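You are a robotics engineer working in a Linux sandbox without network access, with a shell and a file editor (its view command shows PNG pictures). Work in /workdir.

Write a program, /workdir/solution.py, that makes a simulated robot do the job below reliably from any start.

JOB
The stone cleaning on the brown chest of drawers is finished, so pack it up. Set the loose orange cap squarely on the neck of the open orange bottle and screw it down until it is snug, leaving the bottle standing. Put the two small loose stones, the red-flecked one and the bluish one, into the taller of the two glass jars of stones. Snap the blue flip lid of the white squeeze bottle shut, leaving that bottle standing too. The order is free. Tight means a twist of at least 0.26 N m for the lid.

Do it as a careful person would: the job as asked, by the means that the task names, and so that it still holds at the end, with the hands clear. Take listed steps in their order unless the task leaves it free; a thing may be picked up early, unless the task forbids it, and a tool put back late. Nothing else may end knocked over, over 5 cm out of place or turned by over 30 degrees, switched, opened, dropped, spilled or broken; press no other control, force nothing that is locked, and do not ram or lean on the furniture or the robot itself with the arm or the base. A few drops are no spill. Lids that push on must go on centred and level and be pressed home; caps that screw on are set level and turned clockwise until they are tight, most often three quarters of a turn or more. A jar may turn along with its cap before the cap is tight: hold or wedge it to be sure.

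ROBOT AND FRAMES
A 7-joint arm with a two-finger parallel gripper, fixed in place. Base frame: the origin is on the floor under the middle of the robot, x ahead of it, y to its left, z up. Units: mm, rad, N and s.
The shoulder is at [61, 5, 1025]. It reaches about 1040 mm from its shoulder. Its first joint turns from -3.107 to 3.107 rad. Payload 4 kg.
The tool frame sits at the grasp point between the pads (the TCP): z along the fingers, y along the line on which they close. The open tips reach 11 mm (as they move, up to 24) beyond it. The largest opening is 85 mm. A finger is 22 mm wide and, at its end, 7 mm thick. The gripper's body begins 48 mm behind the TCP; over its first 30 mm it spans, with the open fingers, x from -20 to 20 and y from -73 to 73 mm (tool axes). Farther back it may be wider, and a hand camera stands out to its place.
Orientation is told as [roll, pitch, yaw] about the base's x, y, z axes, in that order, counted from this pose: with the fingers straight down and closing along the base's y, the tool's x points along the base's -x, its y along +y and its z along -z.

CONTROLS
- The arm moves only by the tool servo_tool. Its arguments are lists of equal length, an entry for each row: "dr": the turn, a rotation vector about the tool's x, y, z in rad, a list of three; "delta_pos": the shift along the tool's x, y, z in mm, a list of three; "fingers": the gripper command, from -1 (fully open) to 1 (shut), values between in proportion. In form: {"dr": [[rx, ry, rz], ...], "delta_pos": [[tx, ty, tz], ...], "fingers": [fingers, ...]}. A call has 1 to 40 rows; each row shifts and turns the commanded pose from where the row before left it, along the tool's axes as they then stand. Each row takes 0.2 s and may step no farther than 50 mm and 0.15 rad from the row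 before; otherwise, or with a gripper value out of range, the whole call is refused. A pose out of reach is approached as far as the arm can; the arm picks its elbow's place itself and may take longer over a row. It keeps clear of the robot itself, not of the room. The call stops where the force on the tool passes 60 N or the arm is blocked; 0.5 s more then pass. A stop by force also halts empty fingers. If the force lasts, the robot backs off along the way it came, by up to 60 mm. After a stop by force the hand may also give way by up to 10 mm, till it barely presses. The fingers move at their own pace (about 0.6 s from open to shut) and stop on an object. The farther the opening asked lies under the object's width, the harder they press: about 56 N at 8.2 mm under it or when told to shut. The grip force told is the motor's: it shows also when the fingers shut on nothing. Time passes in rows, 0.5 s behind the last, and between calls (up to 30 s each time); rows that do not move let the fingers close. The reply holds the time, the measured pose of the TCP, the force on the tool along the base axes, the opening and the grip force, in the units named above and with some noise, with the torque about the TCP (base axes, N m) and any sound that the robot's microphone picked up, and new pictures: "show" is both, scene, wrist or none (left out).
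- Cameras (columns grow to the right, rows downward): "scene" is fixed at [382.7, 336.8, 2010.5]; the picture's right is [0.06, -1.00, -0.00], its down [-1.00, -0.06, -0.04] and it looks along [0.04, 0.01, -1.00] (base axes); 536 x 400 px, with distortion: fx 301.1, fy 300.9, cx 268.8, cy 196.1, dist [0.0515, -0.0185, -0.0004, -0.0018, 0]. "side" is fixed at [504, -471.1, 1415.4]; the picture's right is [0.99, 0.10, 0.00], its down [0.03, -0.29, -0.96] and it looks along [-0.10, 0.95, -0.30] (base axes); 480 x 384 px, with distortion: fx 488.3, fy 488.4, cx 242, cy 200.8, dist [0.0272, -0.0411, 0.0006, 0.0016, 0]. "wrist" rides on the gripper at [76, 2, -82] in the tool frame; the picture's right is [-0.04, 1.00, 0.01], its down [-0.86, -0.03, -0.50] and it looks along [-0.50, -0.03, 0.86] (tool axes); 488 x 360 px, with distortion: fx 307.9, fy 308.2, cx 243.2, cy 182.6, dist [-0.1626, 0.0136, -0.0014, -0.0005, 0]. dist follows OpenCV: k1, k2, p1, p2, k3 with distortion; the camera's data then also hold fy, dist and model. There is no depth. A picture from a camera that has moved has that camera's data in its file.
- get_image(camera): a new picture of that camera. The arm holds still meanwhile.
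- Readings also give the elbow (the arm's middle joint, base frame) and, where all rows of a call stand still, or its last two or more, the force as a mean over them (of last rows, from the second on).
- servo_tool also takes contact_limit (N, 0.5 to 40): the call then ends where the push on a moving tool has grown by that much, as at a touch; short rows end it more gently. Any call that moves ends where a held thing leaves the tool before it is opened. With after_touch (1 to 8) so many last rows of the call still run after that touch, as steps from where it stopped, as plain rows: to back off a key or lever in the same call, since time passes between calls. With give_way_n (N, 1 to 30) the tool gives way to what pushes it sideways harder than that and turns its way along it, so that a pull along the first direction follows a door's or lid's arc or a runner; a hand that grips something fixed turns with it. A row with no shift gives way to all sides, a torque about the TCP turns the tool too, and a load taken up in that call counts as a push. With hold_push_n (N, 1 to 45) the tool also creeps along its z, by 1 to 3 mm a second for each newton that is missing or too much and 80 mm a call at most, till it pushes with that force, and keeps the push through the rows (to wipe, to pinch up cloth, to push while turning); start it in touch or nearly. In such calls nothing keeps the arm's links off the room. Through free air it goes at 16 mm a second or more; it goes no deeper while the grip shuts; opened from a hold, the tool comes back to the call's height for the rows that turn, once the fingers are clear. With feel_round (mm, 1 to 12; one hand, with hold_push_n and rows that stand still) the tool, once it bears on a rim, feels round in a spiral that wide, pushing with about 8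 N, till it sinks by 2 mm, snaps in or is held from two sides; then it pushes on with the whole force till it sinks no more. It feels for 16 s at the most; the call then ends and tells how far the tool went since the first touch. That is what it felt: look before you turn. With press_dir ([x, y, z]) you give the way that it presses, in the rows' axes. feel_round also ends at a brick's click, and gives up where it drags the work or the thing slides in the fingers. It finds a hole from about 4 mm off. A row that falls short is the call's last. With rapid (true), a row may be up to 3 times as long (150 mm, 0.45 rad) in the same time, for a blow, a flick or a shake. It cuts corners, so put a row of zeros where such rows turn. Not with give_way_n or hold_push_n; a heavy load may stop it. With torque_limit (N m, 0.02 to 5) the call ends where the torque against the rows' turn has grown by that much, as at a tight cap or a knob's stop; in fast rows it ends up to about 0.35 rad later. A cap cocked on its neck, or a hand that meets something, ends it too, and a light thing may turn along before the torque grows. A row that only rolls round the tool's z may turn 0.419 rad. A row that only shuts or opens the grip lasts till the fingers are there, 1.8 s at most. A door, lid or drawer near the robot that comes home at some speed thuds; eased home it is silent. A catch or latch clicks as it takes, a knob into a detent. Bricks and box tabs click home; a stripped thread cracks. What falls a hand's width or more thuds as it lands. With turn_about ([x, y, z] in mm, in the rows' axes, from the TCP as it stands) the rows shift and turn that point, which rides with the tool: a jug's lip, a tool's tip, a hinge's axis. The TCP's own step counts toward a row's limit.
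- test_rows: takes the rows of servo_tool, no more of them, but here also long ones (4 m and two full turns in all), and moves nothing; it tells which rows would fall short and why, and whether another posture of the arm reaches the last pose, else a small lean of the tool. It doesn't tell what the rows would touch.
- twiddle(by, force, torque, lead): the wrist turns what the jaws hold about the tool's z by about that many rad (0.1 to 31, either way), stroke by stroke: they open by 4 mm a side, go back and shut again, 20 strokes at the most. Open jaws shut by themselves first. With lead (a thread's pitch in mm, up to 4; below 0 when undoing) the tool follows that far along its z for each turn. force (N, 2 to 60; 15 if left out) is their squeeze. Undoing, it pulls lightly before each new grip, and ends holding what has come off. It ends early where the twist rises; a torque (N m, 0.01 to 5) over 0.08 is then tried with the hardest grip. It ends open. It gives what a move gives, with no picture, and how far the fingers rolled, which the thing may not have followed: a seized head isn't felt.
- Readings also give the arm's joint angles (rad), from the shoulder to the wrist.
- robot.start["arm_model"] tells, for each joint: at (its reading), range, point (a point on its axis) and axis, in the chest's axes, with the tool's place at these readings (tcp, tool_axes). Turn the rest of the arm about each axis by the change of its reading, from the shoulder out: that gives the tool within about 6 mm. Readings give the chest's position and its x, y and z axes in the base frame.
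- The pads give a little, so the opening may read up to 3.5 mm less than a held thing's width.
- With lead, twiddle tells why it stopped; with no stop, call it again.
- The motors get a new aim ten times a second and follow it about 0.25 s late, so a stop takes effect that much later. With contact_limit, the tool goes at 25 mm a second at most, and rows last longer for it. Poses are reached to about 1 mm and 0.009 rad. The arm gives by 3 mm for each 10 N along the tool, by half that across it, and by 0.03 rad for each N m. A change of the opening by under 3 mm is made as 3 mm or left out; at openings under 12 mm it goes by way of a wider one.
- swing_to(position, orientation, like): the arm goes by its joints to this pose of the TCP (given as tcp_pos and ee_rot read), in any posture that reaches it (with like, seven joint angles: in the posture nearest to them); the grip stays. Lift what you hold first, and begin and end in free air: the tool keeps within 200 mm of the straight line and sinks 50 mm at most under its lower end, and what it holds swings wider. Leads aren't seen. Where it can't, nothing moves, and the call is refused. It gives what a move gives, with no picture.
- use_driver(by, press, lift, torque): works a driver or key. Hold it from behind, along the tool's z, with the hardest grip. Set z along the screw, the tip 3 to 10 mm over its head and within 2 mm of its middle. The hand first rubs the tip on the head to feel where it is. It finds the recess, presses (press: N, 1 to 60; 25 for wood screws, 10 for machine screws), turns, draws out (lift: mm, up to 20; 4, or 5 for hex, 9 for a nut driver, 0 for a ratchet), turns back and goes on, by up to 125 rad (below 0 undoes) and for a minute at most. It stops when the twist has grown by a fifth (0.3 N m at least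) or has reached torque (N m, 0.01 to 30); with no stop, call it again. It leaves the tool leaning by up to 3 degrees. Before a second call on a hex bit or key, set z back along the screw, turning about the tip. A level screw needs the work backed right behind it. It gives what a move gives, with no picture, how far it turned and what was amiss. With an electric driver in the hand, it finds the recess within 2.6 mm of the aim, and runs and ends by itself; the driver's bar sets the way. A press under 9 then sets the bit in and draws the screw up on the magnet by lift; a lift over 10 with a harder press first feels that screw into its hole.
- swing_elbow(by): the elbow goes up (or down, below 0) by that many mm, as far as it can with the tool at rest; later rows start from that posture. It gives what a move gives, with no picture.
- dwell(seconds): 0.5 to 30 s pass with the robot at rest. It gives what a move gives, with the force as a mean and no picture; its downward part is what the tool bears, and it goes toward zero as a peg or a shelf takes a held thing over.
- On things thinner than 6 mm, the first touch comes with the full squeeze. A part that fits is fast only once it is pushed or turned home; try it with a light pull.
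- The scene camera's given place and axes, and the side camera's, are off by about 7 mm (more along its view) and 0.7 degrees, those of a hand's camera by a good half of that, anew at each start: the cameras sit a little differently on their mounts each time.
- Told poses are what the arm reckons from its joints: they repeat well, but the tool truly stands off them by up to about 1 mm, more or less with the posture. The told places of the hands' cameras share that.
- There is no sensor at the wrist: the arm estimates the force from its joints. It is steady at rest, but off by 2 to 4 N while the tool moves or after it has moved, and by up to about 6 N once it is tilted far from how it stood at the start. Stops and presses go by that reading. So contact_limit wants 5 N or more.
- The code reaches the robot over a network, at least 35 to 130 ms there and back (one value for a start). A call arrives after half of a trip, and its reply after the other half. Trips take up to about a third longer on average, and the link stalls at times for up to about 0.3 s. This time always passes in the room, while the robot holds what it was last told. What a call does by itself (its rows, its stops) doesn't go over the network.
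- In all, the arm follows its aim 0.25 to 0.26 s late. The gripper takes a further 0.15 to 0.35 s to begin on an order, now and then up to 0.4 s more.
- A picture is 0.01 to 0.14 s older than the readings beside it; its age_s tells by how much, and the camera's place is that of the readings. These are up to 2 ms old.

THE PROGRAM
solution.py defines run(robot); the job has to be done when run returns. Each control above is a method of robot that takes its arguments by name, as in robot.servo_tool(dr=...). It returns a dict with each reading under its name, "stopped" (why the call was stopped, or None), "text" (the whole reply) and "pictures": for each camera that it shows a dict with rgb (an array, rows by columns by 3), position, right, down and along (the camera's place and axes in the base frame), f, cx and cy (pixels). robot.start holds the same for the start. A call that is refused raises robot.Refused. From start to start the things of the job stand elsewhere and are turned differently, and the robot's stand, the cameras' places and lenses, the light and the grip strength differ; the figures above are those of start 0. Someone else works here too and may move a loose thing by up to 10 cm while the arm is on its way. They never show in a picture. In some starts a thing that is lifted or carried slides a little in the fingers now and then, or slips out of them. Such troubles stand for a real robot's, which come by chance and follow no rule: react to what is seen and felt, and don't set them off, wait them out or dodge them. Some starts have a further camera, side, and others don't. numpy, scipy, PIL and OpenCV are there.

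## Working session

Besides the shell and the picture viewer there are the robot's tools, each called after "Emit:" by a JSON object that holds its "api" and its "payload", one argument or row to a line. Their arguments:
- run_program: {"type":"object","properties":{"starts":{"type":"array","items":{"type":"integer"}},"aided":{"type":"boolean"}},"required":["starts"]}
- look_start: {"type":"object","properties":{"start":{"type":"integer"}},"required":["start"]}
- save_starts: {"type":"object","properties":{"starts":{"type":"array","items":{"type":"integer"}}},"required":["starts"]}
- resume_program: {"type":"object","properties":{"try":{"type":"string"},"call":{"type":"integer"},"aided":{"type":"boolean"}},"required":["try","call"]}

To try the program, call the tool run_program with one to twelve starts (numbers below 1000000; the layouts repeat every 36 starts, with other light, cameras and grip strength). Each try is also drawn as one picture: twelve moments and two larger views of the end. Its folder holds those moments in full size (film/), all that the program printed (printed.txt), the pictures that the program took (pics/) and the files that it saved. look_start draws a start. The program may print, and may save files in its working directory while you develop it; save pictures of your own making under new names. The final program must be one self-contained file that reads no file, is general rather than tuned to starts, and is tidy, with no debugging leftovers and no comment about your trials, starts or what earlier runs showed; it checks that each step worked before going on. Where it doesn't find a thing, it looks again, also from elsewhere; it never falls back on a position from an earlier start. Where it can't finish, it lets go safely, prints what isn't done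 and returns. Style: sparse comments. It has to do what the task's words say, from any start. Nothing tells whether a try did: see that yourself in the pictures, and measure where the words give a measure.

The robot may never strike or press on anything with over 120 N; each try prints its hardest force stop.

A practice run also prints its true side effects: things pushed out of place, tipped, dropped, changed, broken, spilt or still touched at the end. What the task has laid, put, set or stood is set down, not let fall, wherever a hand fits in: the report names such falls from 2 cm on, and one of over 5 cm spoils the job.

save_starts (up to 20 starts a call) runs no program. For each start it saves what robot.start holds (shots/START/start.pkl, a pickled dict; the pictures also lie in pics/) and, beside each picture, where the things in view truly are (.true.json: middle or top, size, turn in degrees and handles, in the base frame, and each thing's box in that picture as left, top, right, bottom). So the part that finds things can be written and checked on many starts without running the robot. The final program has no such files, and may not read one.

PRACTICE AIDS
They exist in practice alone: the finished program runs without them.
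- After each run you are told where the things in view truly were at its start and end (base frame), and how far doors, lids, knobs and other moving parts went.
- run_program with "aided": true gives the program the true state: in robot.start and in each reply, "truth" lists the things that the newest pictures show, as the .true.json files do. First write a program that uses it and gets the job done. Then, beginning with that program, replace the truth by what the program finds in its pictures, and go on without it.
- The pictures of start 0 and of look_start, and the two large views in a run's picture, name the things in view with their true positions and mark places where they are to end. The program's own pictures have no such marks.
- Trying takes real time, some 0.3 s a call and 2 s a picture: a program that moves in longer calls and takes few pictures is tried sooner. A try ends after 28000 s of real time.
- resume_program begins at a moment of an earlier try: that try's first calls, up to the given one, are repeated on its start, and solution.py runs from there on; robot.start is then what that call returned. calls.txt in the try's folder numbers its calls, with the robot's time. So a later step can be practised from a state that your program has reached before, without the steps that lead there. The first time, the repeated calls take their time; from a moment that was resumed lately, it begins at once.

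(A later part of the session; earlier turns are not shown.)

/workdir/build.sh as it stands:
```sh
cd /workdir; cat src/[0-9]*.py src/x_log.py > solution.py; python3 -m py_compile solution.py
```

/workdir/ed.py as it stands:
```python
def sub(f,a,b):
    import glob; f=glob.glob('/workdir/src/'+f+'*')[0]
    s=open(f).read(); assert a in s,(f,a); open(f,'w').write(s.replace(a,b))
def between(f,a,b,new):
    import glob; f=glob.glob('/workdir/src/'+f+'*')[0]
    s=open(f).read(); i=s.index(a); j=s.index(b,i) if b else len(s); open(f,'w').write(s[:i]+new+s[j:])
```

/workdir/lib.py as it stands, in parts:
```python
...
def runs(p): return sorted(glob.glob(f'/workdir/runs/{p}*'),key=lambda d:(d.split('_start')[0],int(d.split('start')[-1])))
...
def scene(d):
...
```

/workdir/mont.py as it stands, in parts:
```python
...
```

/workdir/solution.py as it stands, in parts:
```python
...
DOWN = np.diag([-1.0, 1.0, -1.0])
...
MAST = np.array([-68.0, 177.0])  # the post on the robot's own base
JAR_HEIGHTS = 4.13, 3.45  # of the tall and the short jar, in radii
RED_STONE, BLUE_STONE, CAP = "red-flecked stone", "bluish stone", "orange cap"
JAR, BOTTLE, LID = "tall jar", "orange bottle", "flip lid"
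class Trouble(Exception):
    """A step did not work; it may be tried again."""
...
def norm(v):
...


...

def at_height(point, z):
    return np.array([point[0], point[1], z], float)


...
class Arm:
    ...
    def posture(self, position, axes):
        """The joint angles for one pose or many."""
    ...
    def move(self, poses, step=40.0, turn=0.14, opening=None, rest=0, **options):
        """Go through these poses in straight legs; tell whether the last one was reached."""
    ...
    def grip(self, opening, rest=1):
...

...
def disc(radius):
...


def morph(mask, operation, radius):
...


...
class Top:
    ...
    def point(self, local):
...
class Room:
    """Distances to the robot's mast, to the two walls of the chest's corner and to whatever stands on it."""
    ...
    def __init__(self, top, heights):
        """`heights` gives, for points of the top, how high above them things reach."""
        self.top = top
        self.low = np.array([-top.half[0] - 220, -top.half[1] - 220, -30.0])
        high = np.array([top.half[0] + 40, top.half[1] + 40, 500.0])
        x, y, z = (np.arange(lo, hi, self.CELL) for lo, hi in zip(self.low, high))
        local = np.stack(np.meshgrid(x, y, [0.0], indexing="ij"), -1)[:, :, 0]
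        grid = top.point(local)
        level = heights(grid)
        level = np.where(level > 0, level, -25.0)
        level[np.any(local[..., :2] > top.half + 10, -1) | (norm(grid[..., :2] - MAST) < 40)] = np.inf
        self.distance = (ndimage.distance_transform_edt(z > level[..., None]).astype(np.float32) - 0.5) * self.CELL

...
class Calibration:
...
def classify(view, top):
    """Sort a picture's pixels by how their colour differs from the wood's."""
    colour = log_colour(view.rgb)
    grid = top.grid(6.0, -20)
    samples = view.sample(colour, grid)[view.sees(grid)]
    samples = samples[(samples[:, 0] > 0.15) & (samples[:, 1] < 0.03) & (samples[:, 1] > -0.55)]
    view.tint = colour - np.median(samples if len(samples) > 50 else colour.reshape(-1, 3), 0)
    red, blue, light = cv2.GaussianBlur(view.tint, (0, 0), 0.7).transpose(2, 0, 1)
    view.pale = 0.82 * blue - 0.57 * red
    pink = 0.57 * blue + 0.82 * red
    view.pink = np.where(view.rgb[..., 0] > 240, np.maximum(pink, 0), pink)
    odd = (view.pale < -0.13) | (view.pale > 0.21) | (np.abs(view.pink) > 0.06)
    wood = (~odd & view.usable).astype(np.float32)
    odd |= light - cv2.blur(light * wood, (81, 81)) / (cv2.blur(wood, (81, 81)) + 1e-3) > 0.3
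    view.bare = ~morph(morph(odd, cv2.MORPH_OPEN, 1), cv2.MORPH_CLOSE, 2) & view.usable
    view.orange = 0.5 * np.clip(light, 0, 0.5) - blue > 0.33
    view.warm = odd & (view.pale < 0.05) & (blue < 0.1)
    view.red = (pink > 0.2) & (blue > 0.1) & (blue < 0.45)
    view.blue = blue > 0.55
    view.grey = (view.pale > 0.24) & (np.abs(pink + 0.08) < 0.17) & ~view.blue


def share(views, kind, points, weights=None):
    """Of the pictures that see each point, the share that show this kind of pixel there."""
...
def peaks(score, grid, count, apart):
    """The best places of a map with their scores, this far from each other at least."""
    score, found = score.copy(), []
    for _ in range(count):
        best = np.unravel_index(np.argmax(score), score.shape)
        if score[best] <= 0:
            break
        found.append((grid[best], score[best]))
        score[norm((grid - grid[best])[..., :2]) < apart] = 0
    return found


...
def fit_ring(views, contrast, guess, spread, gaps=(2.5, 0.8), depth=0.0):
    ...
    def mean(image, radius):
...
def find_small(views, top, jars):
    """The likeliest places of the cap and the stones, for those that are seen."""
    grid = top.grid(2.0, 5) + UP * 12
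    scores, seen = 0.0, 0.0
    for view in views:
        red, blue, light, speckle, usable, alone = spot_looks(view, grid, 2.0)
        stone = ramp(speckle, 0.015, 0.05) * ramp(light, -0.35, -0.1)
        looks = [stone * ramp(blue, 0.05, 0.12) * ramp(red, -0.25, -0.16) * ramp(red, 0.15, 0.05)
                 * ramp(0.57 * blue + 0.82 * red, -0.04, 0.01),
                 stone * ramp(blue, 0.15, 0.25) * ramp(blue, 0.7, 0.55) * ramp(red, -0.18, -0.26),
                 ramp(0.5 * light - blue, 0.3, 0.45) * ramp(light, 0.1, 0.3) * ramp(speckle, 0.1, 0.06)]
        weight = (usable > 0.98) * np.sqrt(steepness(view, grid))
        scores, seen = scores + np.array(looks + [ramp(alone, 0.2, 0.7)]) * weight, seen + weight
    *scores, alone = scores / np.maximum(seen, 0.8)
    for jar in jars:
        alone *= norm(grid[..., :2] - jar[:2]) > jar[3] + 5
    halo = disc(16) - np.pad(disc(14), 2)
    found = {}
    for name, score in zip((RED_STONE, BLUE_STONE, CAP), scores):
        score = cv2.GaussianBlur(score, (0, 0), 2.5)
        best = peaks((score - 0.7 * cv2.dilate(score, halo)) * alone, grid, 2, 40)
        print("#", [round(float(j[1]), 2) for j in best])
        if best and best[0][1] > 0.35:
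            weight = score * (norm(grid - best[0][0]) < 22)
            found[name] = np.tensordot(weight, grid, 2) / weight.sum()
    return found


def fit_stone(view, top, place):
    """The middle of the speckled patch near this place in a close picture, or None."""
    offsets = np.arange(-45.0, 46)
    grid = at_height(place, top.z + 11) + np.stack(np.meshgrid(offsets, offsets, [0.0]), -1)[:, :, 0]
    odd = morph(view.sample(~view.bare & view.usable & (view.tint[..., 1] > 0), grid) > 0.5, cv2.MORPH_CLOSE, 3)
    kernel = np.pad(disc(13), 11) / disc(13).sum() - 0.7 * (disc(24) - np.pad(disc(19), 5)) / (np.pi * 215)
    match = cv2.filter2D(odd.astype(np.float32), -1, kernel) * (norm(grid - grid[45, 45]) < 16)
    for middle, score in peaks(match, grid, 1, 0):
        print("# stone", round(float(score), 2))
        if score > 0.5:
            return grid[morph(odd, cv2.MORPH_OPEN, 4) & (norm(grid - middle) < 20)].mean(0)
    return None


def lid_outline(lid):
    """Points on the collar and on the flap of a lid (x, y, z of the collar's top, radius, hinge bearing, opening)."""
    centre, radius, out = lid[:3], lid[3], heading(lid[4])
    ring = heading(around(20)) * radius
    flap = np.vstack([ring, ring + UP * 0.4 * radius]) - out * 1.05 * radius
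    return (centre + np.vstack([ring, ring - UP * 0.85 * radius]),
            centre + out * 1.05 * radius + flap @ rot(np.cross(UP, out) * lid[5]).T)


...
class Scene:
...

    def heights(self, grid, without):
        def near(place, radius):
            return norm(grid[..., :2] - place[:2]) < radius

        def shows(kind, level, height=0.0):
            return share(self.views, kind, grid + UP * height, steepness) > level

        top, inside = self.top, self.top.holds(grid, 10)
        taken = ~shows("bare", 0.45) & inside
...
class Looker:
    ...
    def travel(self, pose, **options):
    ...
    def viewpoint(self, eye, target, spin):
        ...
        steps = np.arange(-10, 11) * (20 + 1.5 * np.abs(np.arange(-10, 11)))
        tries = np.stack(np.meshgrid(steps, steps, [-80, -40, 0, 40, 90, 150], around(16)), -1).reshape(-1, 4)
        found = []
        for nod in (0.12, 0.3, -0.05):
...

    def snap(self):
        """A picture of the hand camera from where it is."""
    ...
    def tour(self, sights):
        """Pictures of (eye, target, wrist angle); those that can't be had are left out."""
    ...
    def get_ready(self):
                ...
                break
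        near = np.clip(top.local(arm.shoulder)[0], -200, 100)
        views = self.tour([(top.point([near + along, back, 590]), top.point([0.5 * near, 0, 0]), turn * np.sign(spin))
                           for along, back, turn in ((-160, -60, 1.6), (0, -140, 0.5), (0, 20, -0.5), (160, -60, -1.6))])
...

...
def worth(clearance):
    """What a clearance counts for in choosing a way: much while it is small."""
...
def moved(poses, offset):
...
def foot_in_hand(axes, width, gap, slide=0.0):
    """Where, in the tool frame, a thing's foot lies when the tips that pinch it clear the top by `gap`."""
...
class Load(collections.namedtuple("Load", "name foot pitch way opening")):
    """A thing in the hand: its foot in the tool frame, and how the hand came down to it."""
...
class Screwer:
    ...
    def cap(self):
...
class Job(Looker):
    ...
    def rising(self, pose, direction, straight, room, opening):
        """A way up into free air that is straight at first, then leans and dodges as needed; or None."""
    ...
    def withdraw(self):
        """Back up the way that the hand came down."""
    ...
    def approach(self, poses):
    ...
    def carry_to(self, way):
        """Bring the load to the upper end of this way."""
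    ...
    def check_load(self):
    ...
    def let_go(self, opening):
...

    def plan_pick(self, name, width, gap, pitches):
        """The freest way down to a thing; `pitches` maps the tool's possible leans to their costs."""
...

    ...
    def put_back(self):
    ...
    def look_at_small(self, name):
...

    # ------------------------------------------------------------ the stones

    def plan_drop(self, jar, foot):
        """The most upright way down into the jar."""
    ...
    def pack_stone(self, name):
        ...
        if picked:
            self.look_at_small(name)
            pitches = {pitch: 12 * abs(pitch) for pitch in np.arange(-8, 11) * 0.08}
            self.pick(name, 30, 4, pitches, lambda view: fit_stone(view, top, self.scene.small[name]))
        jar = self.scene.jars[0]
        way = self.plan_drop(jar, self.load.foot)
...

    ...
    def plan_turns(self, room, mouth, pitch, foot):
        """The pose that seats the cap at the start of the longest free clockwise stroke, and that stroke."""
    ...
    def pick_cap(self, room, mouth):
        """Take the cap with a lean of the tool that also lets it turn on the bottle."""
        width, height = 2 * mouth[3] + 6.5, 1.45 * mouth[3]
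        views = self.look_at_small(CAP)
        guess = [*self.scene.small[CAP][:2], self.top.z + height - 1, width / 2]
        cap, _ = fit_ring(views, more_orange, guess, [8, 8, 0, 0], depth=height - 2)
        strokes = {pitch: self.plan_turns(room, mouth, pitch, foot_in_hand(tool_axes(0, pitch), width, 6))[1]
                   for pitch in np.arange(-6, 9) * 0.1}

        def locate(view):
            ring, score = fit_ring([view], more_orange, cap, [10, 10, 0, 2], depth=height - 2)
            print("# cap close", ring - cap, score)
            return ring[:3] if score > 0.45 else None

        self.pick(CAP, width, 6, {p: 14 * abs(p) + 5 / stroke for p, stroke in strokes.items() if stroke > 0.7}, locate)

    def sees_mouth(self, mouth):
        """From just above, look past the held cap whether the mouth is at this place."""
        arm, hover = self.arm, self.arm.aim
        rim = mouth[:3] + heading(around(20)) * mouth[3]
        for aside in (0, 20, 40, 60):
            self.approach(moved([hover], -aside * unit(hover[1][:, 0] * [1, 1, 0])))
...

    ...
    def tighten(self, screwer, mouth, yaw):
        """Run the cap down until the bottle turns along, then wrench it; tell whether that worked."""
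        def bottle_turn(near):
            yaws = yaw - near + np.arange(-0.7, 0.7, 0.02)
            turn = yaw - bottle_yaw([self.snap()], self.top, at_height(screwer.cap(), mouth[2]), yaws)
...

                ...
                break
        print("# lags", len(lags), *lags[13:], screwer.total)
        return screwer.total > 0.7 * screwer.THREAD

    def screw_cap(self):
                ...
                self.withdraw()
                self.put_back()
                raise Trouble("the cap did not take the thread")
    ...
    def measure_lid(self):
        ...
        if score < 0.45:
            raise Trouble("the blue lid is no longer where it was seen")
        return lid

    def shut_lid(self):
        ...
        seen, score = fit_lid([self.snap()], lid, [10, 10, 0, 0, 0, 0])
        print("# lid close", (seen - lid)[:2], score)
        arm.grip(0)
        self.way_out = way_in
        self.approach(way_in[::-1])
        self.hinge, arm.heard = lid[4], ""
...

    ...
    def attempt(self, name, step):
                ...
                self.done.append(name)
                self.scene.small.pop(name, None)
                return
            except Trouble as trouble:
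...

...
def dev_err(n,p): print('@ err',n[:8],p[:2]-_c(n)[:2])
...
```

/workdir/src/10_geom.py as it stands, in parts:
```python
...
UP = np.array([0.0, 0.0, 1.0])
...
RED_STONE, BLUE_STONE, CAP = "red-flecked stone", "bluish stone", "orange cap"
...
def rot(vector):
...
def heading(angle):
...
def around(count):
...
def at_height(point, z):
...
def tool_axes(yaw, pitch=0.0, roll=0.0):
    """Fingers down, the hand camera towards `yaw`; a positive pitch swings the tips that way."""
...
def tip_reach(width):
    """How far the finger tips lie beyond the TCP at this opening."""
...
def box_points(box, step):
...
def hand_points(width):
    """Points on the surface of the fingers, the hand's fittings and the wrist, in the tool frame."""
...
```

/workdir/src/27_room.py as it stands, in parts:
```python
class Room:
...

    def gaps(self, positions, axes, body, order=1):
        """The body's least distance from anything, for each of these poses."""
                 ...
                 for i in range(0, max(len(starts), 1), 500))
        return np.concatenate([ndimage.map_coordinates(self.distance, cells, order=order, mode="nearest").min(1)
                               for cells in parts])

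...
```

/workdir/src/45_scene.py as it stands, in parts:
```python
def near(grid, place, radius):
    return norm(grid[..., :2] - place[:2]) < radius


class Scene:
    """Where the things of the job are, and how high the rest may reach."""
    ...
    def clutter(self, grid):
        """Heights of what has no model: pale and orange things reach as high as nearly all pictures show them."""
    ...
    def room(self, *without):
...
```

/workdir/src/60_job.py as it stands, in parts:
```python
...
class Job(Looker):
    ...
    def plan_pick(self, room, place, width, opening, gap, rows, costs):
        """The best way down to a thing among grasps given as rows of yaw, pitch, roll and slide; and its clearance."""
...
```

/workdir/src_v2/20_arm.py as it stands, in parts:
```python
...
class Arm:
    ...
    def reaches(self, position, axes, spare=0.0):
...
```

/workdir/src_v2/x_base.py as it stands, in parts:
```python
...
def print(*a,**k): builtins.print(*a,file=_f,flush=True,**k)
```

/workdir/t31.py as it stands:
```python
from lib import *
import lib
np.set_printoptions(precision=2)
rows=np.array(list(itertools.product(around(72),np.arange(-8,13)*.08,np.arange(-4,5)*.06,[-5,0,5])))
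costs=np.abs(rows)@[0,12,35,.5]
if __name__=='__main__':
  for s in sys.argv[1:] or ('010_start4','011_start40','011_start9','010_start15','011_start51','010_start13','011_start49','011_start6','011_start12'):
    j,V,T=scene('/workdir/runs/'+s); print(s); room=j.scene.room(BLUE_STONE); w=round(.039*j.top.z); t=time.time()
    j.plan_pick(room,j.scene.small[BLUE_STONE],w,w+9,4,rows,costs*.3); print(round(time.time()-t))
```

```bash
cd /workdir && cat > t38.py <<'E'
from t31 import *
lib.print=lambda *a:0
A=np.array([rot(heading(s)*l)@tool_axes(y) for l in np.arange(0,1.2,.16) for s in around(24 if l else 1) for y in around(24)])
tips=box_points([(-11,11),(-7.5,7.5),(0,tip_reach(0))],6)
def nudges(j,room,place):
    top=j.top; body=hand_points(0); foot=at_height(place,top.z); out=[]
    P=tips@A.swapaxes(1,2); low=P[...,2].min(1); P=P-UP*(low-3)[:,None,None]; m=P[...,2]<14
    mid=(P*m[...,None]).sum(1)/m.sum(1)[:,None]
    for a in around(12):
        d=heading(a); front=np.where(m,(P-mid[:,None])@d,-99).max(1)
        S=foot-UP*(low-3)[:,None]-mid*[1,1,0]-d*(front+19)[:,None]
        ok=np.flatnonzero(j.arm.reaches(S,A,.02)&j.arm.reaches(S+40*d,A,.02)&((S[:,2]+(body@A[:,2].T).min(0))>top.z+2.5))
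        c=np.minimum(room.gaps(S[ok],A[ok],body),room.gaps(S[ok]+40*d,A[ok],body))
        w=round(.039*top.z); after=j.plan_pick(room,foot+35*d,w,w+9,4,rows[::2],costs[::2]*.3)[1]
        out.append((c.max(),after))
    return out
if __name__=='__main__':
  for s in sys.argv[1:] or ('010_start4','011_start9','010_start15','010_start13','011_start6'):
    j,V,T=scene('/workdir/runs/'+s); room=j.scene.room(BLUE_STONE)
    print(s,*['%.0f>%.0f'%o for o in nudges(j,room,j.scene.small[BLUE_STONE])],flush=True)
E
time python t38.py
```

```text
010_start4 -2>-1 -2>7 -2>5 -2>6 -2>5 -2>2 -2>1 -2>4 -2>-1 -2>-inf -2>-inf -2>-inf
011_start9 -1>-inf -2>-inf -2>-inf -2>-inf -2>-1 -2>4 -2>7 -2>7 -2>6 -2>6 -2>-1 1>-0
010_start15 -2>-inf -2>-inf 0>-1 3>-0 -2>2 -2>5 -2>12 -2>13 -2>9 -2>2 -2>-1 -2>-inf
010_start13 -2>5 -2>3 -2>1 -2>-0 -2>3 -2>0 -2>-0 -2>-1 -2>1 -2>3 -2>6 -2>6
011_start6 -2>9 -2>6 -2>2 -2>-inf 4>-inf 0>-inf -2>-inf -2>-inf -2>-inf -2>-1 -2>11 0>10
real	0m47.591s
user	0m52.171s
sys	0m1.722s
```

```bash
cd /workdir && python - <<'E'
from ed import *
between('45_','    def heights(',None,'''    def heights(self, grid, without, give):
        """`give` shrinks, by so many cells, the things that may be brushed without harm."""
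        def posts(rows):
            return np.max([heights] + [tall * near(grid, place, radius) for place, radius, tall in rows], 0)

        z, heights = self.top.z, self.clutter(grid)
        if self.urn is not None:
            heights = posts((self.urn, part * self.urn[3], tall * z)
                            for part, tall in ((1, 0.14), (0.8, 0.155), (0.52, 0.22), (0.2, 0.26)))
        if self.lid is not None:
            heights[near(grid, self.lid, 65) & (heights > 0.205 * z)] = 0.205 * z
        firm = [(place, 19, 24) for name, place in self.small.items() if name != without]
        firm += [(jar, jar[3], tall * jar[3]) for jar, tall in zip(self.jars, JAR_HEIGHTS)][without == JAR:]
        if self.lid is not None and without != LID:
            firm.append((self.lid, 45, self.lid[2] + 55 - z))
        if self.mouth is not None:
            tall = self.mouth[2] - z
            oval = np.abs((grid - self.mouth[:3]) @ rot(UP * self.yaw))[..., :2] / [0.215 * tall, 0.136 * tall]
            heights = np.maximum(heights, 0.8 * tall * (np.sum(oval ** 2.5, -1) < 1))
            firm += [(self.mouth, 22, tall + 24), (self.mouth, 28, tall - 15)] * (without != BOTTLE)
        heights = cv2.erode(heights, disc(give))
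        return posts(firm)

    def room(self, without=None, give=0):
        return Room(self.top, lambda grid: self.heights(grid, without, give))


''')
between('60_','    def plan_pick(','    # ------------------------------------------------------------ the stones','''    def plan_pick(self, room, place, width, opening, gap, grasps, costs):
        """The best way down to a thing, and its clearance; grasps are rows of yaw, pitch, roll and slide."""
        arm, body = self.arm, hand_points(opening)
        axes = tool_axes(*grasps[:, :3].T)
        feet = foot_in_hand(axes, width, gap, grasps[:, 3])
        positions = at_height(place, self.top.z) - np.einsum("nij,nj->ni", axes, feet)
        costs = costs + 0.3 * np.abs(arm.posture(positions, axes)[:, 6]) + 2 * ~arm.reaches(positions, axes, 0.15)
        costs *= (opening - width) / 18  # the narrower grasp is for where room counts most
        good = np.flatnonzero(arm.reaches(positions, axes, 0.02))
        hopes = worth(room.gaps(positions[good], axes[good], body)) - costs[good]
        best, load, clearance = -np.inf, None, -np.inf
        for hope, i in sorted(zip(hopes, good), reverse=True)[:40]:
            for direction in (UP, -axes[i][:, 2]):
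                way = hope > best + 0.5 and self.rising((positions[i], axes[i]), direction, 36, room, opening)
                free = room.clearance(way, body) if way else -np.inf
                if worth(free) - costs[i] > best:
                    best, load, clearance = worth(free) - costs[i], Load(feet[i], grasps[i, 1], way, opening), free
                    note = opening, grasps[i], round(float(free), 1), arm.posture(*way[0])
        if load: print("# plan", *note)
        return load, clearance

    def pick(self, name, width, gap, grasps, costs, locate):
        """Take a thing up; `locate` tells its exact place from pictures."""
        arm, scene = self.arm, self.scene
        if name not in scene.small:
            raise Trouble("it was not found")
        place = scene.small[name]
        views = self.tour([(place + self.top.along * side + UP * 0.5 * self.top.z, place, 0) for side in (-70, 40)])
        scene.views += views
        place = locate(views, place)
        if place is None:
            raise Trouble("it is not where it was seen")
        dev_err(name, place)
        for spare, give, need in ((18, 0, 9), (9, 0, 1.5), (9, 1, 1.5), (9, 2, 1.5), (9, 3, -1.5)):
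            load, clearance = self.plan_pick(scene.room(name, give), place, width, width + spare, gap, grasps, costs)
            if clearance > need:
                break
        else:
            raise Trouble("the hand has no room at it")
        print("# give", give)
        arm.grip(load.opening)
        self.travel(load.way[-1])
        way = self.way_out = load.way
        self.approach(way[:2:-1])
        seen = locate([self.snap()], place)
        if seen is None or norm(seen - place) > max(clearance, 5):
            raise Trouble("it is no longer where it was seen")
        dev_err(name, seen)
        arm.aim = arm.pose
        way[:4] = moved(way[:4], seen - place)
        self.approach(way[2::-1])
        arm.grip(width + 5)
        arm.grip(0, rest=2)
        print("# width", arm.width)
        if not 0.5 * width < arm.width < width + 8:
            arm.grip(load.opening)
            raise Trouble("the fingers missed it")
        self.load = load
        del scene.small[name]
        self.withdraw()
        self.check_load()

    def put_down(self):
        """Set the load on a free spot of the top, near where it was taken from."""
        arm, load = self.arm, self.load
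        position, axes = load.way[0]
        places = self.top.grid(15.0, -45).reshape(-1, 3) - axes @ load.foot
        all_axes, body = np.broadcast_to(axes, (len(places), 3, 3)), hand_points(load.opening)
        merits = worth(self.room.gaps(places, all_axes, np.vstack([body, load.outline]))) - 0.02 * norm(places - position)
        ways = (self.rising((places[i], axes), UP, 36, self.room, load.opening) for i in np.argsort(-merits)[:200])
        way = next((way for way in ways if way and self.room.clearance(way, body) > 8), load.way)
        self.carry_to(way)
        self.approach(way[:0:-1])
        arm.move(moved(way[:1], -3 * UP), step=2, contact_limit=5)
        self.let_go(load.opening)
        self.withdraw()

''')
sub('60_','''            self.look_at_small(name)
            pitches = {pitch: 12 * abs(pitch) for pitch in np.arange(-8, 11) * 0.08}
            self.pick(name, 30, 4, pitches, lambda view: fit_stone(view, top, self.scene.small[name]))
''','''            grasps = combinations(around(72), np.arange(-8, 13) * 0.08, np.arange(-4, 5) * 0.06, [-5, 0, 5])
            self.pick(name, round(0.039 * top.z), 4, grasps, np.abs(grasps) @ [0, 10, 28, 0.4],
                      lambda views, place: fit_stone(views, top, place))
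''')
between('60_','''        views = self.look_at_small(CAP)''','    def sees_mouth','''        strokes = {pitch: self.plan_turns(room, mouth, pitch, foot_in_hand(tool_axes(0, pitch), width, 6))[1]
                   for pitch in np.arange(-12, 17) * 0.05}
        grasps = combinations(around(144), [pitch for pitch in strokes if strokes[pitch] > 0.7], [0], [0])
        if not len(grasps):
            raise Trouble("the hand has no room at the bottle")

        def locate(views, place):
            guess = [*place[:2], self.top.z + height - 1, width / 2]
            ring, score = fit_ring(views, more_orange, guess, [9, 9, 0, 2], depth=height - 2)
            print("# cap", ring - guess, score)
            return ring[:3] if score > 0.45 else None

        self.pick(CAP, width, 6, grasps, np.array([14 * abs(p) + 5 / strokes[p] for p in grasps[:, 1]]), locate)

''')
sub('60_','self.put_back()','self.put_down()')
sub('60_','''                self.scene.small.pop(name, None)
''','')
sub('60_','''        print("# lags",''','''        self.scene.mouth[:2], self.scene.yaw = screwer.cap()[:2], yaw - turn
        print("# lags",''')
sub('60_','''        print("# lid close", (seen - lid)[:2], score)
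''','''        print("# lid close", (seen - lid)[:2], score)
        if score < 0.2 or norm(seen - lid) > 5:
            raise Trouble("the blue lid is no longer where it was seen")
''')
sub('60_','''            raise Trouble("the blue lid is no longer where it was seen")
        return lid''','''            raise Trouble("the blue lid is not where it was seen")
        return lid''')
sub('10_','''def at_height(''','''def combinations(*ranges):
    return np.stack(np.meshgrid(*ranges), -1).reshape(-1, len(ranges))


def at_height(''')
sub('50_','np.stack(np.meshgrid(steps, steps, [-80, -40, 0, 40, 90, 150], around(16)), -1).reshape(-1, 4)','combinations(steps, steps, [-80, -40, 0, 40, 90, 150], around(16))')
between('40_','def fit_stone','def lid_outline','''def fit_stone(views, top, place):
    """The middle of the speckled patch near this place in close pictures, or None."""
    offsets = np.arange(-45.0, 46)
    grid = at_height(place, top.z + 11) + combinations(offsets, offsets, [0]).reshape(91, 91, 3)
    odd = morph(share(views, "stony", grid, steepness) > 0.6, cv2.MORPH_CLOSE, 3)
    kernel = np.pad(disc(13), 11) / disc(13).sum() - 0.7 * (disc(24) - np.pad(disc(19), 5)) / (np.pi * 215)
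    match = cv2.filter2D(odd.astype(np.float32), -1, kernel) * near(grid, place, 16)
    for middle, score in peaks(match, grid, 1, 0):
        print("# stone", round(float(score), 2))
        if score > 0.5:
            return grid[morph(odd, cv2.MORPH_OPEN, 4) & near(grid, middle, 20)].mean(0)
    return None


''')
sub('35_','''    view.blue = blue > 0.55
''','''    view.stony = ~view.bare & (view.tint[..., 1] > 0)
    view.blue = blue > 0.55
''')
sub('45_','''def near(grid, place, radius):
    return norm(grid[..., :2] - place[:2]) < radius


''','')
sub('10_','''def at_height(''','''def near(points, place, radius):
    return norm(points[..., :2] - place[:2]) < radius


def at_height(''')
sub('27_','(norm(grid[..., :2] - MAST) < 40)','near(grid, MAST, 40)')
sub('27_','body, order=1):','body):'); sub('27_','order=order','order=1')
sub('40_','score[norm((grid - grid[best])[..., :2]) < apart] = 0','score[near(grid, grid[best], apart)] = 0')
sub('40_','alone *= norm(grid[..., :2] - jar[:2]) > jar[3] + 5','alone *= ~near(grid, jar, jar[3] + 5)')
sub('50_','near = np.clip(top.local','middle = np.clip(top.local'); sub('50_','[near + along, back, 590]), top.point([0.5 * near,','[middle + along, back, 590]), top.point([0.5 * middle,')
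sub('60_','def bottle_turn(near):','def bottle_turn(guess):'); sub('60_','yaws = yaw - near +','yaws = yaw - guess +')
E
grep -n "near\b" src/[0-9]*.py | grep -v "near(" | head; sh build.sh; python -m pyflakes solution.py 2>&1 | head
cat > t14.py <<'E'
from lib import *
import lib
class Stop(Exception): pass
def stop(*a,**k): raise Stop
lib.dev_err=lambda *a:0
np.set_printoptions(precision=2)
for d in sum([runs(a) for a in sys.argv[1:]],[]):
    out=[]; lib.print=lambda *a: out.append(a)
    j,V,T=scene(d); S=j.scene; t=time.time(); s=d[-2:]+' '; j.load=None; j.tour=lambda x:[]; j.arm.grip=stop
    lib.fit_stone=lambda v,t,p:p; lib.fit_ring=lambda v,c,g,*a,**k:(np.array(g),1)
    for f in (lambda:j.pack_stone(RED_STONE),lambda:j.pack_stone(BLUE_STONE),lambda:j.pick_cap(S.room(BOTTLE),S.mouth)):
        try: f()
        except Stop: o=out[-2]; s+='%d p%.1f r%.2f f%.0f%s| '%(o[1],o[2][1],o[2][2],o[3],' g%d'%out[-1][1] if out[-1][1] else '')
        except Trouble as e: s+='NONE | '
    try: j.plan_drop(S.jars[0],foot_in_hand(DOWN,30,4)); s+='drop p%.1f f%d'%out[-1][1][:2]
    except Trouble as e: s+=str(e)
    print(s.replace('p0.0 ','').replace('r0.00 ',''),'%.0fs'%(time.time()-t),flush=True)
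E
(python t14.py 010 > /tmp/a.txt 2>&1 & python t14.py 011 > /tmp/b.txt 2>&1; wait); cat /tmp/a.txt /tmp/b.txt
```

```text
src/40_find.py:200:    """The middle of the speckled patch near this place in close pictures, or None."""
src/60_job.py:268:        """Set the load on a free spot of the top, near where it was taken from."""
python3.13: No module named pyflakes
t1 47 f26| 47 p-0.2 f24| 54 p-0.2 f33| drop f38 9s
t2 51 p-0.5 f18| 51 p-0.3 f28| 58 f32| drop p0.2 f50 10s
t3 47 p1.0 r-0.06 f9| 47 f30| 53 p-0.1 f20| drop f27 8s
t4 52 p-0.3 f24| 43 p0.1 r-0.18 f4 g2| 59 p0.7 f32| drop p0.3 f91 15s
t7 47 f22| 47 f20| 53 p-0.1 f13| drop f35 9s
t8 47 p-0.2 f21| 47 p-0.3 f18| 53 f33| drop f45 10s
11 48 f30| 48 p0.1 f22| 54 p0.4 f29| drop f39 8s
13 47 p-0.3 f24| 38 r-0.06 f4| 55 p-0.5 f24| drop f41 10s
15 52 f28| 43 p-0.2 r0.06 f4| 59 p-0.2 f19| drop p0.1 f63 13s
16 50 f30| 50 p-0.4 f22| 57 f19| drop f46 11s
18 47 p-0.2 r0.24 f19| 47 p-0.2 f14| 53 p-0.3 f10| drop f45 9s
19 51 p-0.1 f26| 51 f29| 57 f33| drop p0.1 f56 10s
t0 51 p-0.5 f28| 51 f26| 58 f33| drop f32 11s
t5 48 f30| 48 p0.1 f12| 54 f33| drop f32 9s
t6 48 f27| 39 p0.6 r-0.24 f5| 55 p-0.1 f20| drop f37 12s
t9 48 p-0.2 f19| 39 p-0.2 r-0.24 f4| 54 p-0.2 f28| drop f49 12s
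10 47 f24| 47 f18| 54 p-0.3 f24| drop f28 9s
12 48 f30| 39 p-0.2 r-0.18 f9| 54 p-0.2 f16| drop p-0.1 f23 12s
14 47 f30| 47 f23| 53 p-0.4 f24| drop f33 9s
17 48 p-0.5 f21| 48 p-0.6 f17| 54 p-0.2 f26| drop f45 9s
38 51 p-0.5 f22| 51 p-0.3 f30| 59 f33| drop p0.2 f80 11s
40 52 p-0.4 f30| 43 p0.2 r-0.18 f2| 58 p0.6 f24| drop p0.3 f93 14s
49 47 p-0.3 f26| 38 r-0.06 f4| 55 p-0.5 f20| drop f38 11s
51 52 f26| 43 p-0.2 f3| 59 p-0.2 f19| drop f75 13s
```

Emit:
{"api": "run_program", "payload": {
  "starts": [4,6,9,13,15,3,1],
  "aided": true
}}

```text
start 4: the program ran to its end; ended at 1627 s after 931 calls; force stops 0; side effects: rough jasper on the floor; picture: runs/021_start4/film.png
truly, at the start (base frame, mm): cleaner bottle middle [387.0, 639.0, 995.0], turned 158.0 degrees; jasper stone middle [421.0, 458.0, 873.0], turned 108.0 degrees; tall jar middle [534.0, 467.0, 988.0], turned -167.0 degrees; sodalite stone middle [507.0, 573.0, 873.0], turned -5.0 degrees; cream cleanser flip lid middle [454.0, 56.0, 1096.0], turned to 145.3 degrees (shut 0.0, open 150.0); cream cleanser middle [457.0, 99.0, 974.0], turned 176.0 degrees; field stone middle [514.0, 287.0, 971.0], turned 82.0 degrees; baseball glove middle [505.0, -98.0, 947.0], turned 176.0 degrees; field stone middle [512.0, 287.0, 941.0], turned -145.0 degrees; short jar middle [511.0, 288.0, 953.0], turned -166.0 degrees; model car middle [628.0, 87.0, 874.0], turned 176.0 degrees; field stone middle [509.0, 289.0, 911.0], turned 34.0 degrees; field stone middle [511.0, 290.0, 881.0], turned -140.0 degrees; lid middle [397.0, 293.0, 875.0], turned 173.0 degrees; mounted sketch middle [703.0, 328.0, 1032.0], turned -93.0 degrees; field stone middle [535.0, 469.0, 1031.0], turned -45.0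 degrees
truly, at the end (base frame, mm): cleaner bottle middle [376.0, 638.0, 995.0], turned 164.0 degrees; jasper stone middle [-243.0, 686.0, 15.0], turned 5.0 degrees; tall jar middle [534.0, 467.0, 988.0], turned -167.0 degrees; sodalite stone middle [503.0, 431.0, 880.0], turned 121.0 degrees; cream cleanser flip lid middle [457.0, 99.0, 1091.0], turned to -0.0 degrees (shut 0.0, open 150.0); cream cleanser middle [457.0, 99.0, 974.0], turned 176.0 degrees; baseball glove middle [505.0, -98.0, 947.0], turned 176.0 degrees; field stone middle [514.0, 287.0, 971.0], turned 82.0 degrees; field stone middle [512.0, 287.0, 941.0], turned -145.0 degrees; model car middle [628.0, 87.0, 874.0], turned 176.0 degrees; short jar middle [511.0, 288.0, 953.0], turned -166.0 degrees
truly, parts that move: cream cleanser flip lid turns from 0 (shut) to 150 (open) degrees: 145.3 at the start, -0 to 145.3 on the way, -0 at the end; corner chest top drawer slides from 0 (shut) to 322 (open) mm: 0 at the start, 0 to 0 on the way, 0 at the end
orange cap: the cap did not take the thread
orange cap: the cap did not go over the neck
orange cap: the cap did not go over the neck
red-flecked stone: the arm stopped in row 10: the held thing left the tool; the commanded 
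red-flecked stone: it was not found
red-flecked stone: it was not found
red-flecked stone: it was not found
red-flecked stone: it was not found
red-flecked stone: it was not found
red-flecked stone: NOT done

start 6: the program ran to its end; ended at 1086 s after 497 calls; force stops 0; side effects: none; picture: runs/021_start6/film.png
truly, at the start (base frame, mm): cleaner bottle middle [498.0, 279.0, 881.0], turned -125.0 degrees; jasper stone middle [370.0, 329.0, 773.0], turned 179.0 degrees; tall jar middle [401.0, 460.0, 875.0], turned -96.0 degrees; sodalite stone middle [259.0, 413.0, 773.0], turned 125.0 degrees; cream cleanser flip lid middle [802.0, 388.0, 995.0], turned to 102.6 degrees (shut 0.0, open 150.0)
truly, at the end (base frame, mm): cleaner bottle middle [499.0, 272.0, 881.0], turned -128.0 degrees; jasper stone middle [420.0, 424.0, 778.0], turned 12.0 degrees; tall jar middle [401.0, 460.0, 875.0], turned -96.0 degrees; sodalite stone middle [443.0, 453.0, 779.0], turned -117.0 degrees; cream cleanser flip lid middle [773.0, 388.0, 979.0], turned to -0.0 degrees (shut 0.0, open 150.0); lid middle [499.0, 272.0, 991.0], turned -149.0 degrees; field stone middle [401.0, 462.0, 913.0], turned 26.0 degrees; field stone middle [607.0, 416.0, 860.0], turned 151.0 degrees; field stone middle [403.0, 459.0, 887.0], turned 62.0 degrees; field stone middle [606.0, 415.0, 833.0], turned -76.0 degrees; short jar middle [604.0, 415.0, 844.0], turned -98.0 degrees; field stone middle [401.0, 463.0, 860.0], turned -26.0 degrees; field stone middle [401.0, 456.0, 833.0], turned -87.0 degrees; field stone middle [603.0, 413.0, 807.0], turned 102.0 degrees; field stone middle [402.0, 459.0, 807.0], turned -100.0 degrees; field stone middle [603.0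, 415.0, 780.0], turned -71.0 degrees
truly, parts that move: cream cleanser flip lid turns from 0 (shut) to 150 (open) degrees: 102.6 at the start, -0 to 102.6 on the way, -0 at the end; corner chest top drawer slides from 0 (shut) to 286 (open) mm: 0 at the start, 0 to 0 on the way, 0 at the end; piano key c eight slides from 0 (shut) to 10 (open) mm: -0 at the start, -0 to -0 on the way, -0 at the end; piano key b seven slides from 0 (shut) to 10 (open) mm: -0 at the start, -0 to -0 on the way, -0 at the end
orange cap: the cap did not go over the neck
orange cap: the cap did not go over the neck
orange cap: the cap did not go over the neck
orange cap: the cap did not go over the neck
orange cap: the cap did not go over the neck

start 9: the program ran to its end; ended at 1043 s after 463 calls; force stops 0; side effects: none; picture: runs/021_start9/film.png
truly, at the start (base frame, mm): cleaner bottle middle [309.0, 334.0, 885.0], turned -26.0 degrees; jasper stone middle [375.0, 216.0, 777.0], turned -155.0 degrees; tall jar middle [458.0, 313.0, 879.0], turned 168.0 degrees; sodalite stone middle [423.0, 418.0, 777.0], turned 80.0 degrees; cream cleanser flip lid middle [416.0, -66.0, 991.0], turned to 103.9 degrees (shut 0.0, open 150.0); field stone middle [459.0, 315.0, 917.0], turned -70.0 degrees; field stone middle [455.0, 311.0, 890.0], turned -35.0 degrees; field stone middle [460.0, 313.0, 864.0], turned -122.0 degrees; field stone middle [453.0, 314.0, 837.0], turned 176.0 degrees; field stone middle [425.0, 99.0, 864.0], turned 12.0 degrees; field stone middle [457.0, 312.0, 811.0], turned 164.0 degrees
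truly, at the end (base frame, mm): cleaner bottle middle [316.0, 332.0, 885.0], turned -24.0 degrees; jasper stone middle [461.0, 318.0, 940.0], turned 60.0 degrees; tall jar middle [458.0, 313.0, 879.0], turned 168.0 degrees; sodalite stone middle [420.0, 381.0, 777.0], turned 116.0 degrees; cream cleanser flip lid middle [417.0, -37.0, 976.0], turned to -0.0 degrees (shut 0.0, open 150.0); lid middle [316.0, 332.0, 994.0], turned 7.0 degrees; field stone middle [459.0, 315.0, 917.0], turned -70.0 degrees; field stone middle [455.0, 311.0, 890.0], turned -35.0 degrees; field stone middle [460.0, 313.0, 864.0], turned -122.0 degrees; sock rabbit middle [526.0, 460.0, 890.0], turned -130.0 degrees; field stone middle [453.0, 314.0, 837.0], turned 176.0 degrees; wooden urn middle [414.0, 514.0, 856.0], turned 166.0 degrees; field stone middle [457.0, 312.0, 811.0], turned 164.0 degrees; field stone middle [458.0, 312.0, 784.0], turned 30.0 degrees; mounted sketch middle [587.0, 160.0, 914.0], turned -90.0 degrees; field stone middle [425.0, 99.0, 864.0], turned 12.0 degrees
truly, parts that move: cream cleanser flip lid turns from 0 (shut) to 150 (open) degrees: 103.9 at the start, -0 to 103.9 on the way, -0 at the end; corner chest top drawer slides from 0 (shut) to 284 (open) mm: 0 at the start, 0 to 0 on the way, 0 at the end; piano key c eight slides from 0 (shut) to 9 (open) mm: -0 at the start, -0 to -0 on the way, -0 at the end
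bluish stone: the fingers missed it
bluish stone: the fingers missed it
bluish stone: the fingers missed it
bluish stone: the fingers missed it
bluish stone: the fingers missed it
bluish stone: the fingers missed it
bluish stone: NOT done

start 13: the program ran to its end; ended at 769 s after 364 calls; force stops 0; side effects: none; picture: runs/021_start13/film.png
truly, at the start (base frame, mm): cleaner bottle middle [314.0, -204.0, 870.0], turned 19.0 degrees; jasper stone middle [346.0, 55.0, 763.0], turned -86.0 degrees; tall jar middle [465.0, -63.0, 864.0], turned -178.0 degrees; sodalite stone middle [573.0, 12.0, 762.0], turned -159.0 degrees; cream cleanser flip lid middle [421.0, -466.0, 956.0], turned to 113.1 degrees (shut 0.0, open 150.0); field stone middle [466.0, -62.0, 902.0], turned -57.0 degrees; field stone middle [463.0, -66.0, 875.0], turned -21.0 degrees; field stone middle [468.0, -63.0, 849.0], turned -108.0 degrees; sock rabbit middle [559.0, 119.0, 875.0], turned -166.0 degrees; field stone middle [460.0, -64.0, 822.0], turned -170.0 degrees; wooden urn middle [376.0, 149.0, 840.0], turned -172.0 degrees; field stone middle [465.0, -64.0, 796.0], turned 178.0 degrees; field stone middle [466.0, -64.0, 769.0], turned 44.0 degrees
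truly, at the end (base frame, mm): cleaner bottle middle [317.0, -209.0, 870.0], turned 21.0 degrees; jasper stone middle [463.0, -57.0, 925.0], turned 50.0 degrees; tall jar middle [465.0, -63.0, 864.0], turned -178.0 degrees; sodalite stone middle [573.0, 12.0, 762.0], turned -159.0 degrees; cream cleanser flip lid middle [421.0, -437.0, 944.0], turned to -0.0 degrees (shut 0.0, open 150.0); field stone middle [466.0, -62.0, 902.0], turned -57.0 degrees; field stone middle [463.0, -66.0, 875.0], turned -21.0 degrees; field stone middle [468.0, -63.0, 849.0], turned -108.0 degrees; field stone middle [460.0, -64.0, 822.0], turned -170.0 degrees; sock rabbit middle [559.0, 119.0, 875.0], turned -166.0 degrees; mounted sketch middle [592.0, -220.0, 889.0], turned -78.0 degrees; field stone middle [465.0, -65.0, 796.0], turned 178.0 degrees; lid middle [317.0, -209.0, 979.0], turned 160.0 degrees; field stone middle [466.0, -64.0, 769.0], turned 44.0 degrees; wooden urn middle [376.0, 149.0, 840.0], turned -172.0 degrees; field stone middle [465.0, -332.0, 849.0], turned 15.0 degrees
truly, parts that move: cream cleanser flip lid turns from 0 (shut) to 150 (open) degrees: 113.1 at the start, -0 to 113.1 on the way, -0 at the end; piano key c eight slides from 0 (shut) to 9 (open) mm: -0 at the start, -0 to -0 on the way, -0 at the end; piano key a sharp seven slides from 0 (shut) to 9 (open) mm: -0 at the start, -0 to -0 on the way, -0 at the end; piano key b seven slides from 0 (shut) to 9 (open) mm: -0 at the start, -0 to -0 on the way, -0 at the end; corner chest top drawer slides from 0 (shut) to 284 (open) mm: 0 at the start, 0 to 0 on the way, 0 at the end
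bluish stone: the hand has no free way
bluish stone: too few pictures
bluish stone: the hand has no free way
bluish stone: the hand has no free way
bluish stone: too few pictures
bluish stone: the hand has no free way
bluish stone: NOT done

start 15: the program ran to its end; ended at 436 s after 202 calls; force stops 0; side effects: none; picture: runs/021_start15/film.png
truly, at the start (base frame, mm): cleaner bottle middle [423.0, -36.0, 1007.0], turned -13.0 degrees; jasper stone middle [387.0, 79.0, 885.0], turned -64.0 degrees; tall jar middle [584.0, 137.0, 1000.0], turned 168.0 degrees; sodalite stone middle [771.0, 204.0, 884.0], turned -164.0 degrees; cream cleanser flip lid middle [500.0, -304.0, 1102.0], turned to 124.3 degrees (shut 0.0, open 150.0); field stone middle [566.0, -83.0, 983.0], turned 29.0 degrees; field stone middle [566.0, -81.0, 953.0], turned 162.0 degrees; short jar middle [567.0, -80.0, 965.0], turned 141.0 degrees; lid middle [463.0, -135.0, 886.0], turned 173.0 degrees; field stone middle [566.0, -78.0, 923.0], turned -19.0 degrees; field stone middle [586.0, 139.0, 1044.0], turned -70.0 degrees; field stone middle [580.0, 134.0, 1013.0], turned -35.0 degrees; cream cleanser middle [502.0, -268.0, 979.0], turned 176.0 degrees; field stone middle [568.0, -79.0, 893.0], turned 167.0 degrees; field stone middle [587.0, 137.0, 983.0], turned -122.0 degrees; field stone middle [578.0, 138.0, 953.0], turned 176.0 degrees
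truly, at the end (base frame, mm): cleaner bottle middle [415.0, -44.0, 1007.0], turned -18.0 degrees; jasper stone middle [619.0, 169.0, 955.0], turned -22.0 degrees; tall jar middle [584.0, 137.0, 1000.0], turned 168.0 degrees; sodalite stone middle [570.0, 150.0, 1066.0], turned 36.0 degrees; cream cleanser flip lid middle [503.0, -268.0, 1091.0], turned to -0.0 degrees (shut 0.0, open 150.0); lid middle [415.0, -44.0, 1132.0], turned 126.0 degrees; cream cleanser middle [503.0, -268.0, 979.0], turned 176.0 degrees; field stone middle [566.0, -83.0, 983.0], turned 29.0 degrees; field stone middle [566.0, -81.0, 953.0], turned 162.0 degrees; short jar middle [567.0, -80.0, 965.0], turned 141.0 degrees; field stone middle [566.0, -78.0, 923.0], turned -19.0 degrees; baseball glove middle [550.0, -466.0, 961.0], turned 176.0 degrees; field stone middle [568.0, -79.0, 893.0], turned 167.0 degrees; model car middle [675.0, -280.0, 886.0], turned 176.0 degrees; mounted sketch middle [737.0, -14.0, 1031.0], turned -100.0 degrees; field stone middle [583.0, 136.0, 1044.0], turned -70.0 degrees
truly, parts that move: cream cleanser flip lid turns from 0 (shut) to 150 (open) degrees: 124.3 at the start, -0 to 124.3 on the way, -0 at the end; corner chest top drawer slides from 0 (shut) to 324 (open) mm: 0 at the start, 0 to 0 on the way, 0 at the end

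start 3: the program ran to its end; ended at 420 s after 215 calls; force stops 0; side effects: none; picture: runs/021_start3/film.png
truly, at the start (base frame, mm): cleaner bottle middle [494.0, 334.0, 871.0], turned -142.0 degrees; jasper stone middle [97.0, 291.0, 765.0], turned -171.0 degrees; tall jar middle [330.0, 487.0, 864.0], turned -93.0 degrees; sodalite stone middle [316.0, 323.0, 764.0], turned -142.0 degrees; cream cleanser flip lid middle [739.0, 474.0, 950.0], turned to 137.1 degrees (shut 0.0, open 150.0); field stone middle [328.0, 488.0, 902.0], turned 28.0 degrees; field stone middle [333.0, 485.0, 876.0], turned 64.0 degrees; wooden urn middle [147.0, 378.0, 845.0], turned -106.0 degrees; field stone middle [330.0, 490.0, 850.0], turned -23.0 degrees; field stone middle [330.0, 482.0, 824.0], turned -85.0 degrees; sock rabbit middle [121.0, 522.0, 881.0], turned 11.0 degrees
truly, at the end (base frame, mm): cleaner bottle middle [500.0, 329.0, 871.0], turned -143.0 degrees; jasper stone middle [350.0, 449.0, 821.0], turned 135.0 degrees; tall jar middle [330.0, 487.0, 864.0], turned -93.0 degrees; sodalite stone middle [335.0, 496.0, 925.0], turned -151.0 degrees; cream cleanser flip lid middle [705.0, 471.0, 943.0], turned to -0.0 degrees (shut 0.0, open 150.0); lid middle [500.0, 329.0, 978.0], turned -73.0 degrees; cream cleanser middle [706.0, 471.0, 847.0], turned -84.0 degrees; field stone middle [606.0, 560.0, 850.0], turned 105.0 degrees; field stone middle [605.0, 559.0, 824.0], turned -122.0 degrees; short jar middle [604.0, 561.0, 834.0], turned -143.0 degrees; field stone middle [602.0, 560.0, 798.0], turned 57.0 degrees; baseball glove middle [867.0, 542.0, 827.0], turned -84.0 degrees; field stone middle [603.0, 562.0, 772.0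], turned -117.0 degrees; model car middle [690.0, 619.0, 766.0], turned -84.0 degrees; mounted sketch middle [417.0, 610.0, 894.0], turned 2.0 degrees; field stone middle [327.0, 490.0, 902.0], turned 28.0 degrees
truly, parts that move: cream cleanser flip lid turns from 0 (shut) to 150 (open) degrees: 137.1 at the start, -0 to 137.1 on the way, -0 at the end; corner chest top drawer slides from 0 (shut) to 280 (open) mm: 0 at the start, 0 to 0 on the way, 0 at the end; piano key c eight slides from 0 (shut) to 9 (open) mm: -0 at the start, -0 to -0 on the way, -0 at the end; piano key b seven slides from 0 (shut) to 9 (open) mm: -0 at the start, -0 to -0 on the way, -0 at the end; piano key a sharp seven slides from 0 (shut) to 9 (open) mm: -0 at the start, -0 to -0 on the way, -0 at the end; piano key a seven slides from 0 (shut) to 9 (open) mm: -0 at the start, -0 to -0 on the way, -0 at the end; piano key g sharp seven slides from 0 (shut) to 9 (open) mm: -0 at the start, -0 to -0 on the way, -0 at the end; piano key g seven slides from 0 (shut) to 9 (open) mm: -0 at the start, -0 to -0 on the way, -0 at the end

start 1: the program ran to its end; ended at 425 s after 216 calls; force stops 0; side effects: none; picture: runs/021_start1/film.png
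truly, at the start (base frame, mm): cleaner bottle middle [545.0, 262.0, 871.0], turned -147.0 degrees; jasper stone middle [394.0, 250.0, 764.0], turned -73.0 degrees; tall jar middle [504.0, 398.0, 864.0], turned -75.0 degrees; sodalite stone middle [333.0, 268.0, 763.0], turned -21.0 degrees; cream cleanser flip lid middle [880.0, 340.0, 953.0], turned to 125.2 degrees (shut 0.0, open 150.0); field stone middle [502.0, 398.0, 902.0], turned 47.0 degrees; field stone middle [507.0, 396.0, 876.0], turned 82.0 degrees; field stone middle [503.0, 400.0, 850.0], turned -5.0 degrees; wooden urn middle [253.0, 340.0, 841.0], turned -93.0 degrees; sock rabbit middle [284.0, 455.0, 870.0], turned -38.0 degrees; field stone middle [506.0, 393.0, 823.0], turned -67.0 degrees; field stone middle [505.0, 397.0, 797.0], turned -79.0 degrees
truly, at the end (base frame, mm): cleaner bottle middle [548.0, 266.0, 871.0], turned -151.0 degrees; jasper stone middle [536.0, 372.0, 826.0], turned 60.0 degrees; tall jar middle [504.0, 398.0, 864.0], turned -75.0 degrees; sodalite stone middle [493.0, 401.0, 928.0], turned 53.0 degrees; cream cleanser flip lid middle [848.0, 342.0, 943.0], turned to -0.0 degrees (shut 0.0, open 150.0); cream cleanser middle [849.0, 342.0, 846.0], turned -93.0 degrees; field stone middle [769.0, 446.0, 850.0], turned 153.0 degrees; field stone middle [768.0, 445.0, 823.0], turned -73.0 degrees; short jar middle [767.0, 445.0, 834.0], turned -95.0 degrees; lid middle [548.0, 266.0, 979.0], turned -54.0 degrees; field stone middle [766.0, 443.0, 797.0], turned 105.0 degrees; field stone middle [765.0, 445.0, 770.0], turned -69.0 degrees; baseball glove middle [1021.0, 385.0, 824.0], turned -93.0 degrees; model car middle [858.0, 492.0, 765.0], turned -93.0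 degrees; field stone middle [501.0, 399.0, 902.0], turned 47.0 degrees; field stone middle [507.0, 397.0, 876.0], turned 82.0 degrees
truly, parts that move: cream cleanser flip lid turns from 0 (shut) to 150 (open) degrees: 125.2 at the start, -0 to 125.2 on the way, -0 at the end; corner chest top drawer slides from 0 (shut) to 283 (open) mm: 0 at the start, 0 to 0 on the way, 0 at the end; piano key c eight slides from 0 (shut) to 9 (open) mm: -0 at the start, -0 to -0 on the way, -0 at the end; piano key b seven slides from 0 (shut) to 9 (open) mm: -0 at the start, -0 to -0 on the way, -0 at the end; piano key a sharp seven slides from 0 (shut) to 9 (open) mm: -0 at the start, -0 to -0 on the way, -0 at the end; piano key g sharp seven slides from 0 (shut) to 9 (open) mm: -0 at the start, -0 to -0 on the way, -0 at the end
```

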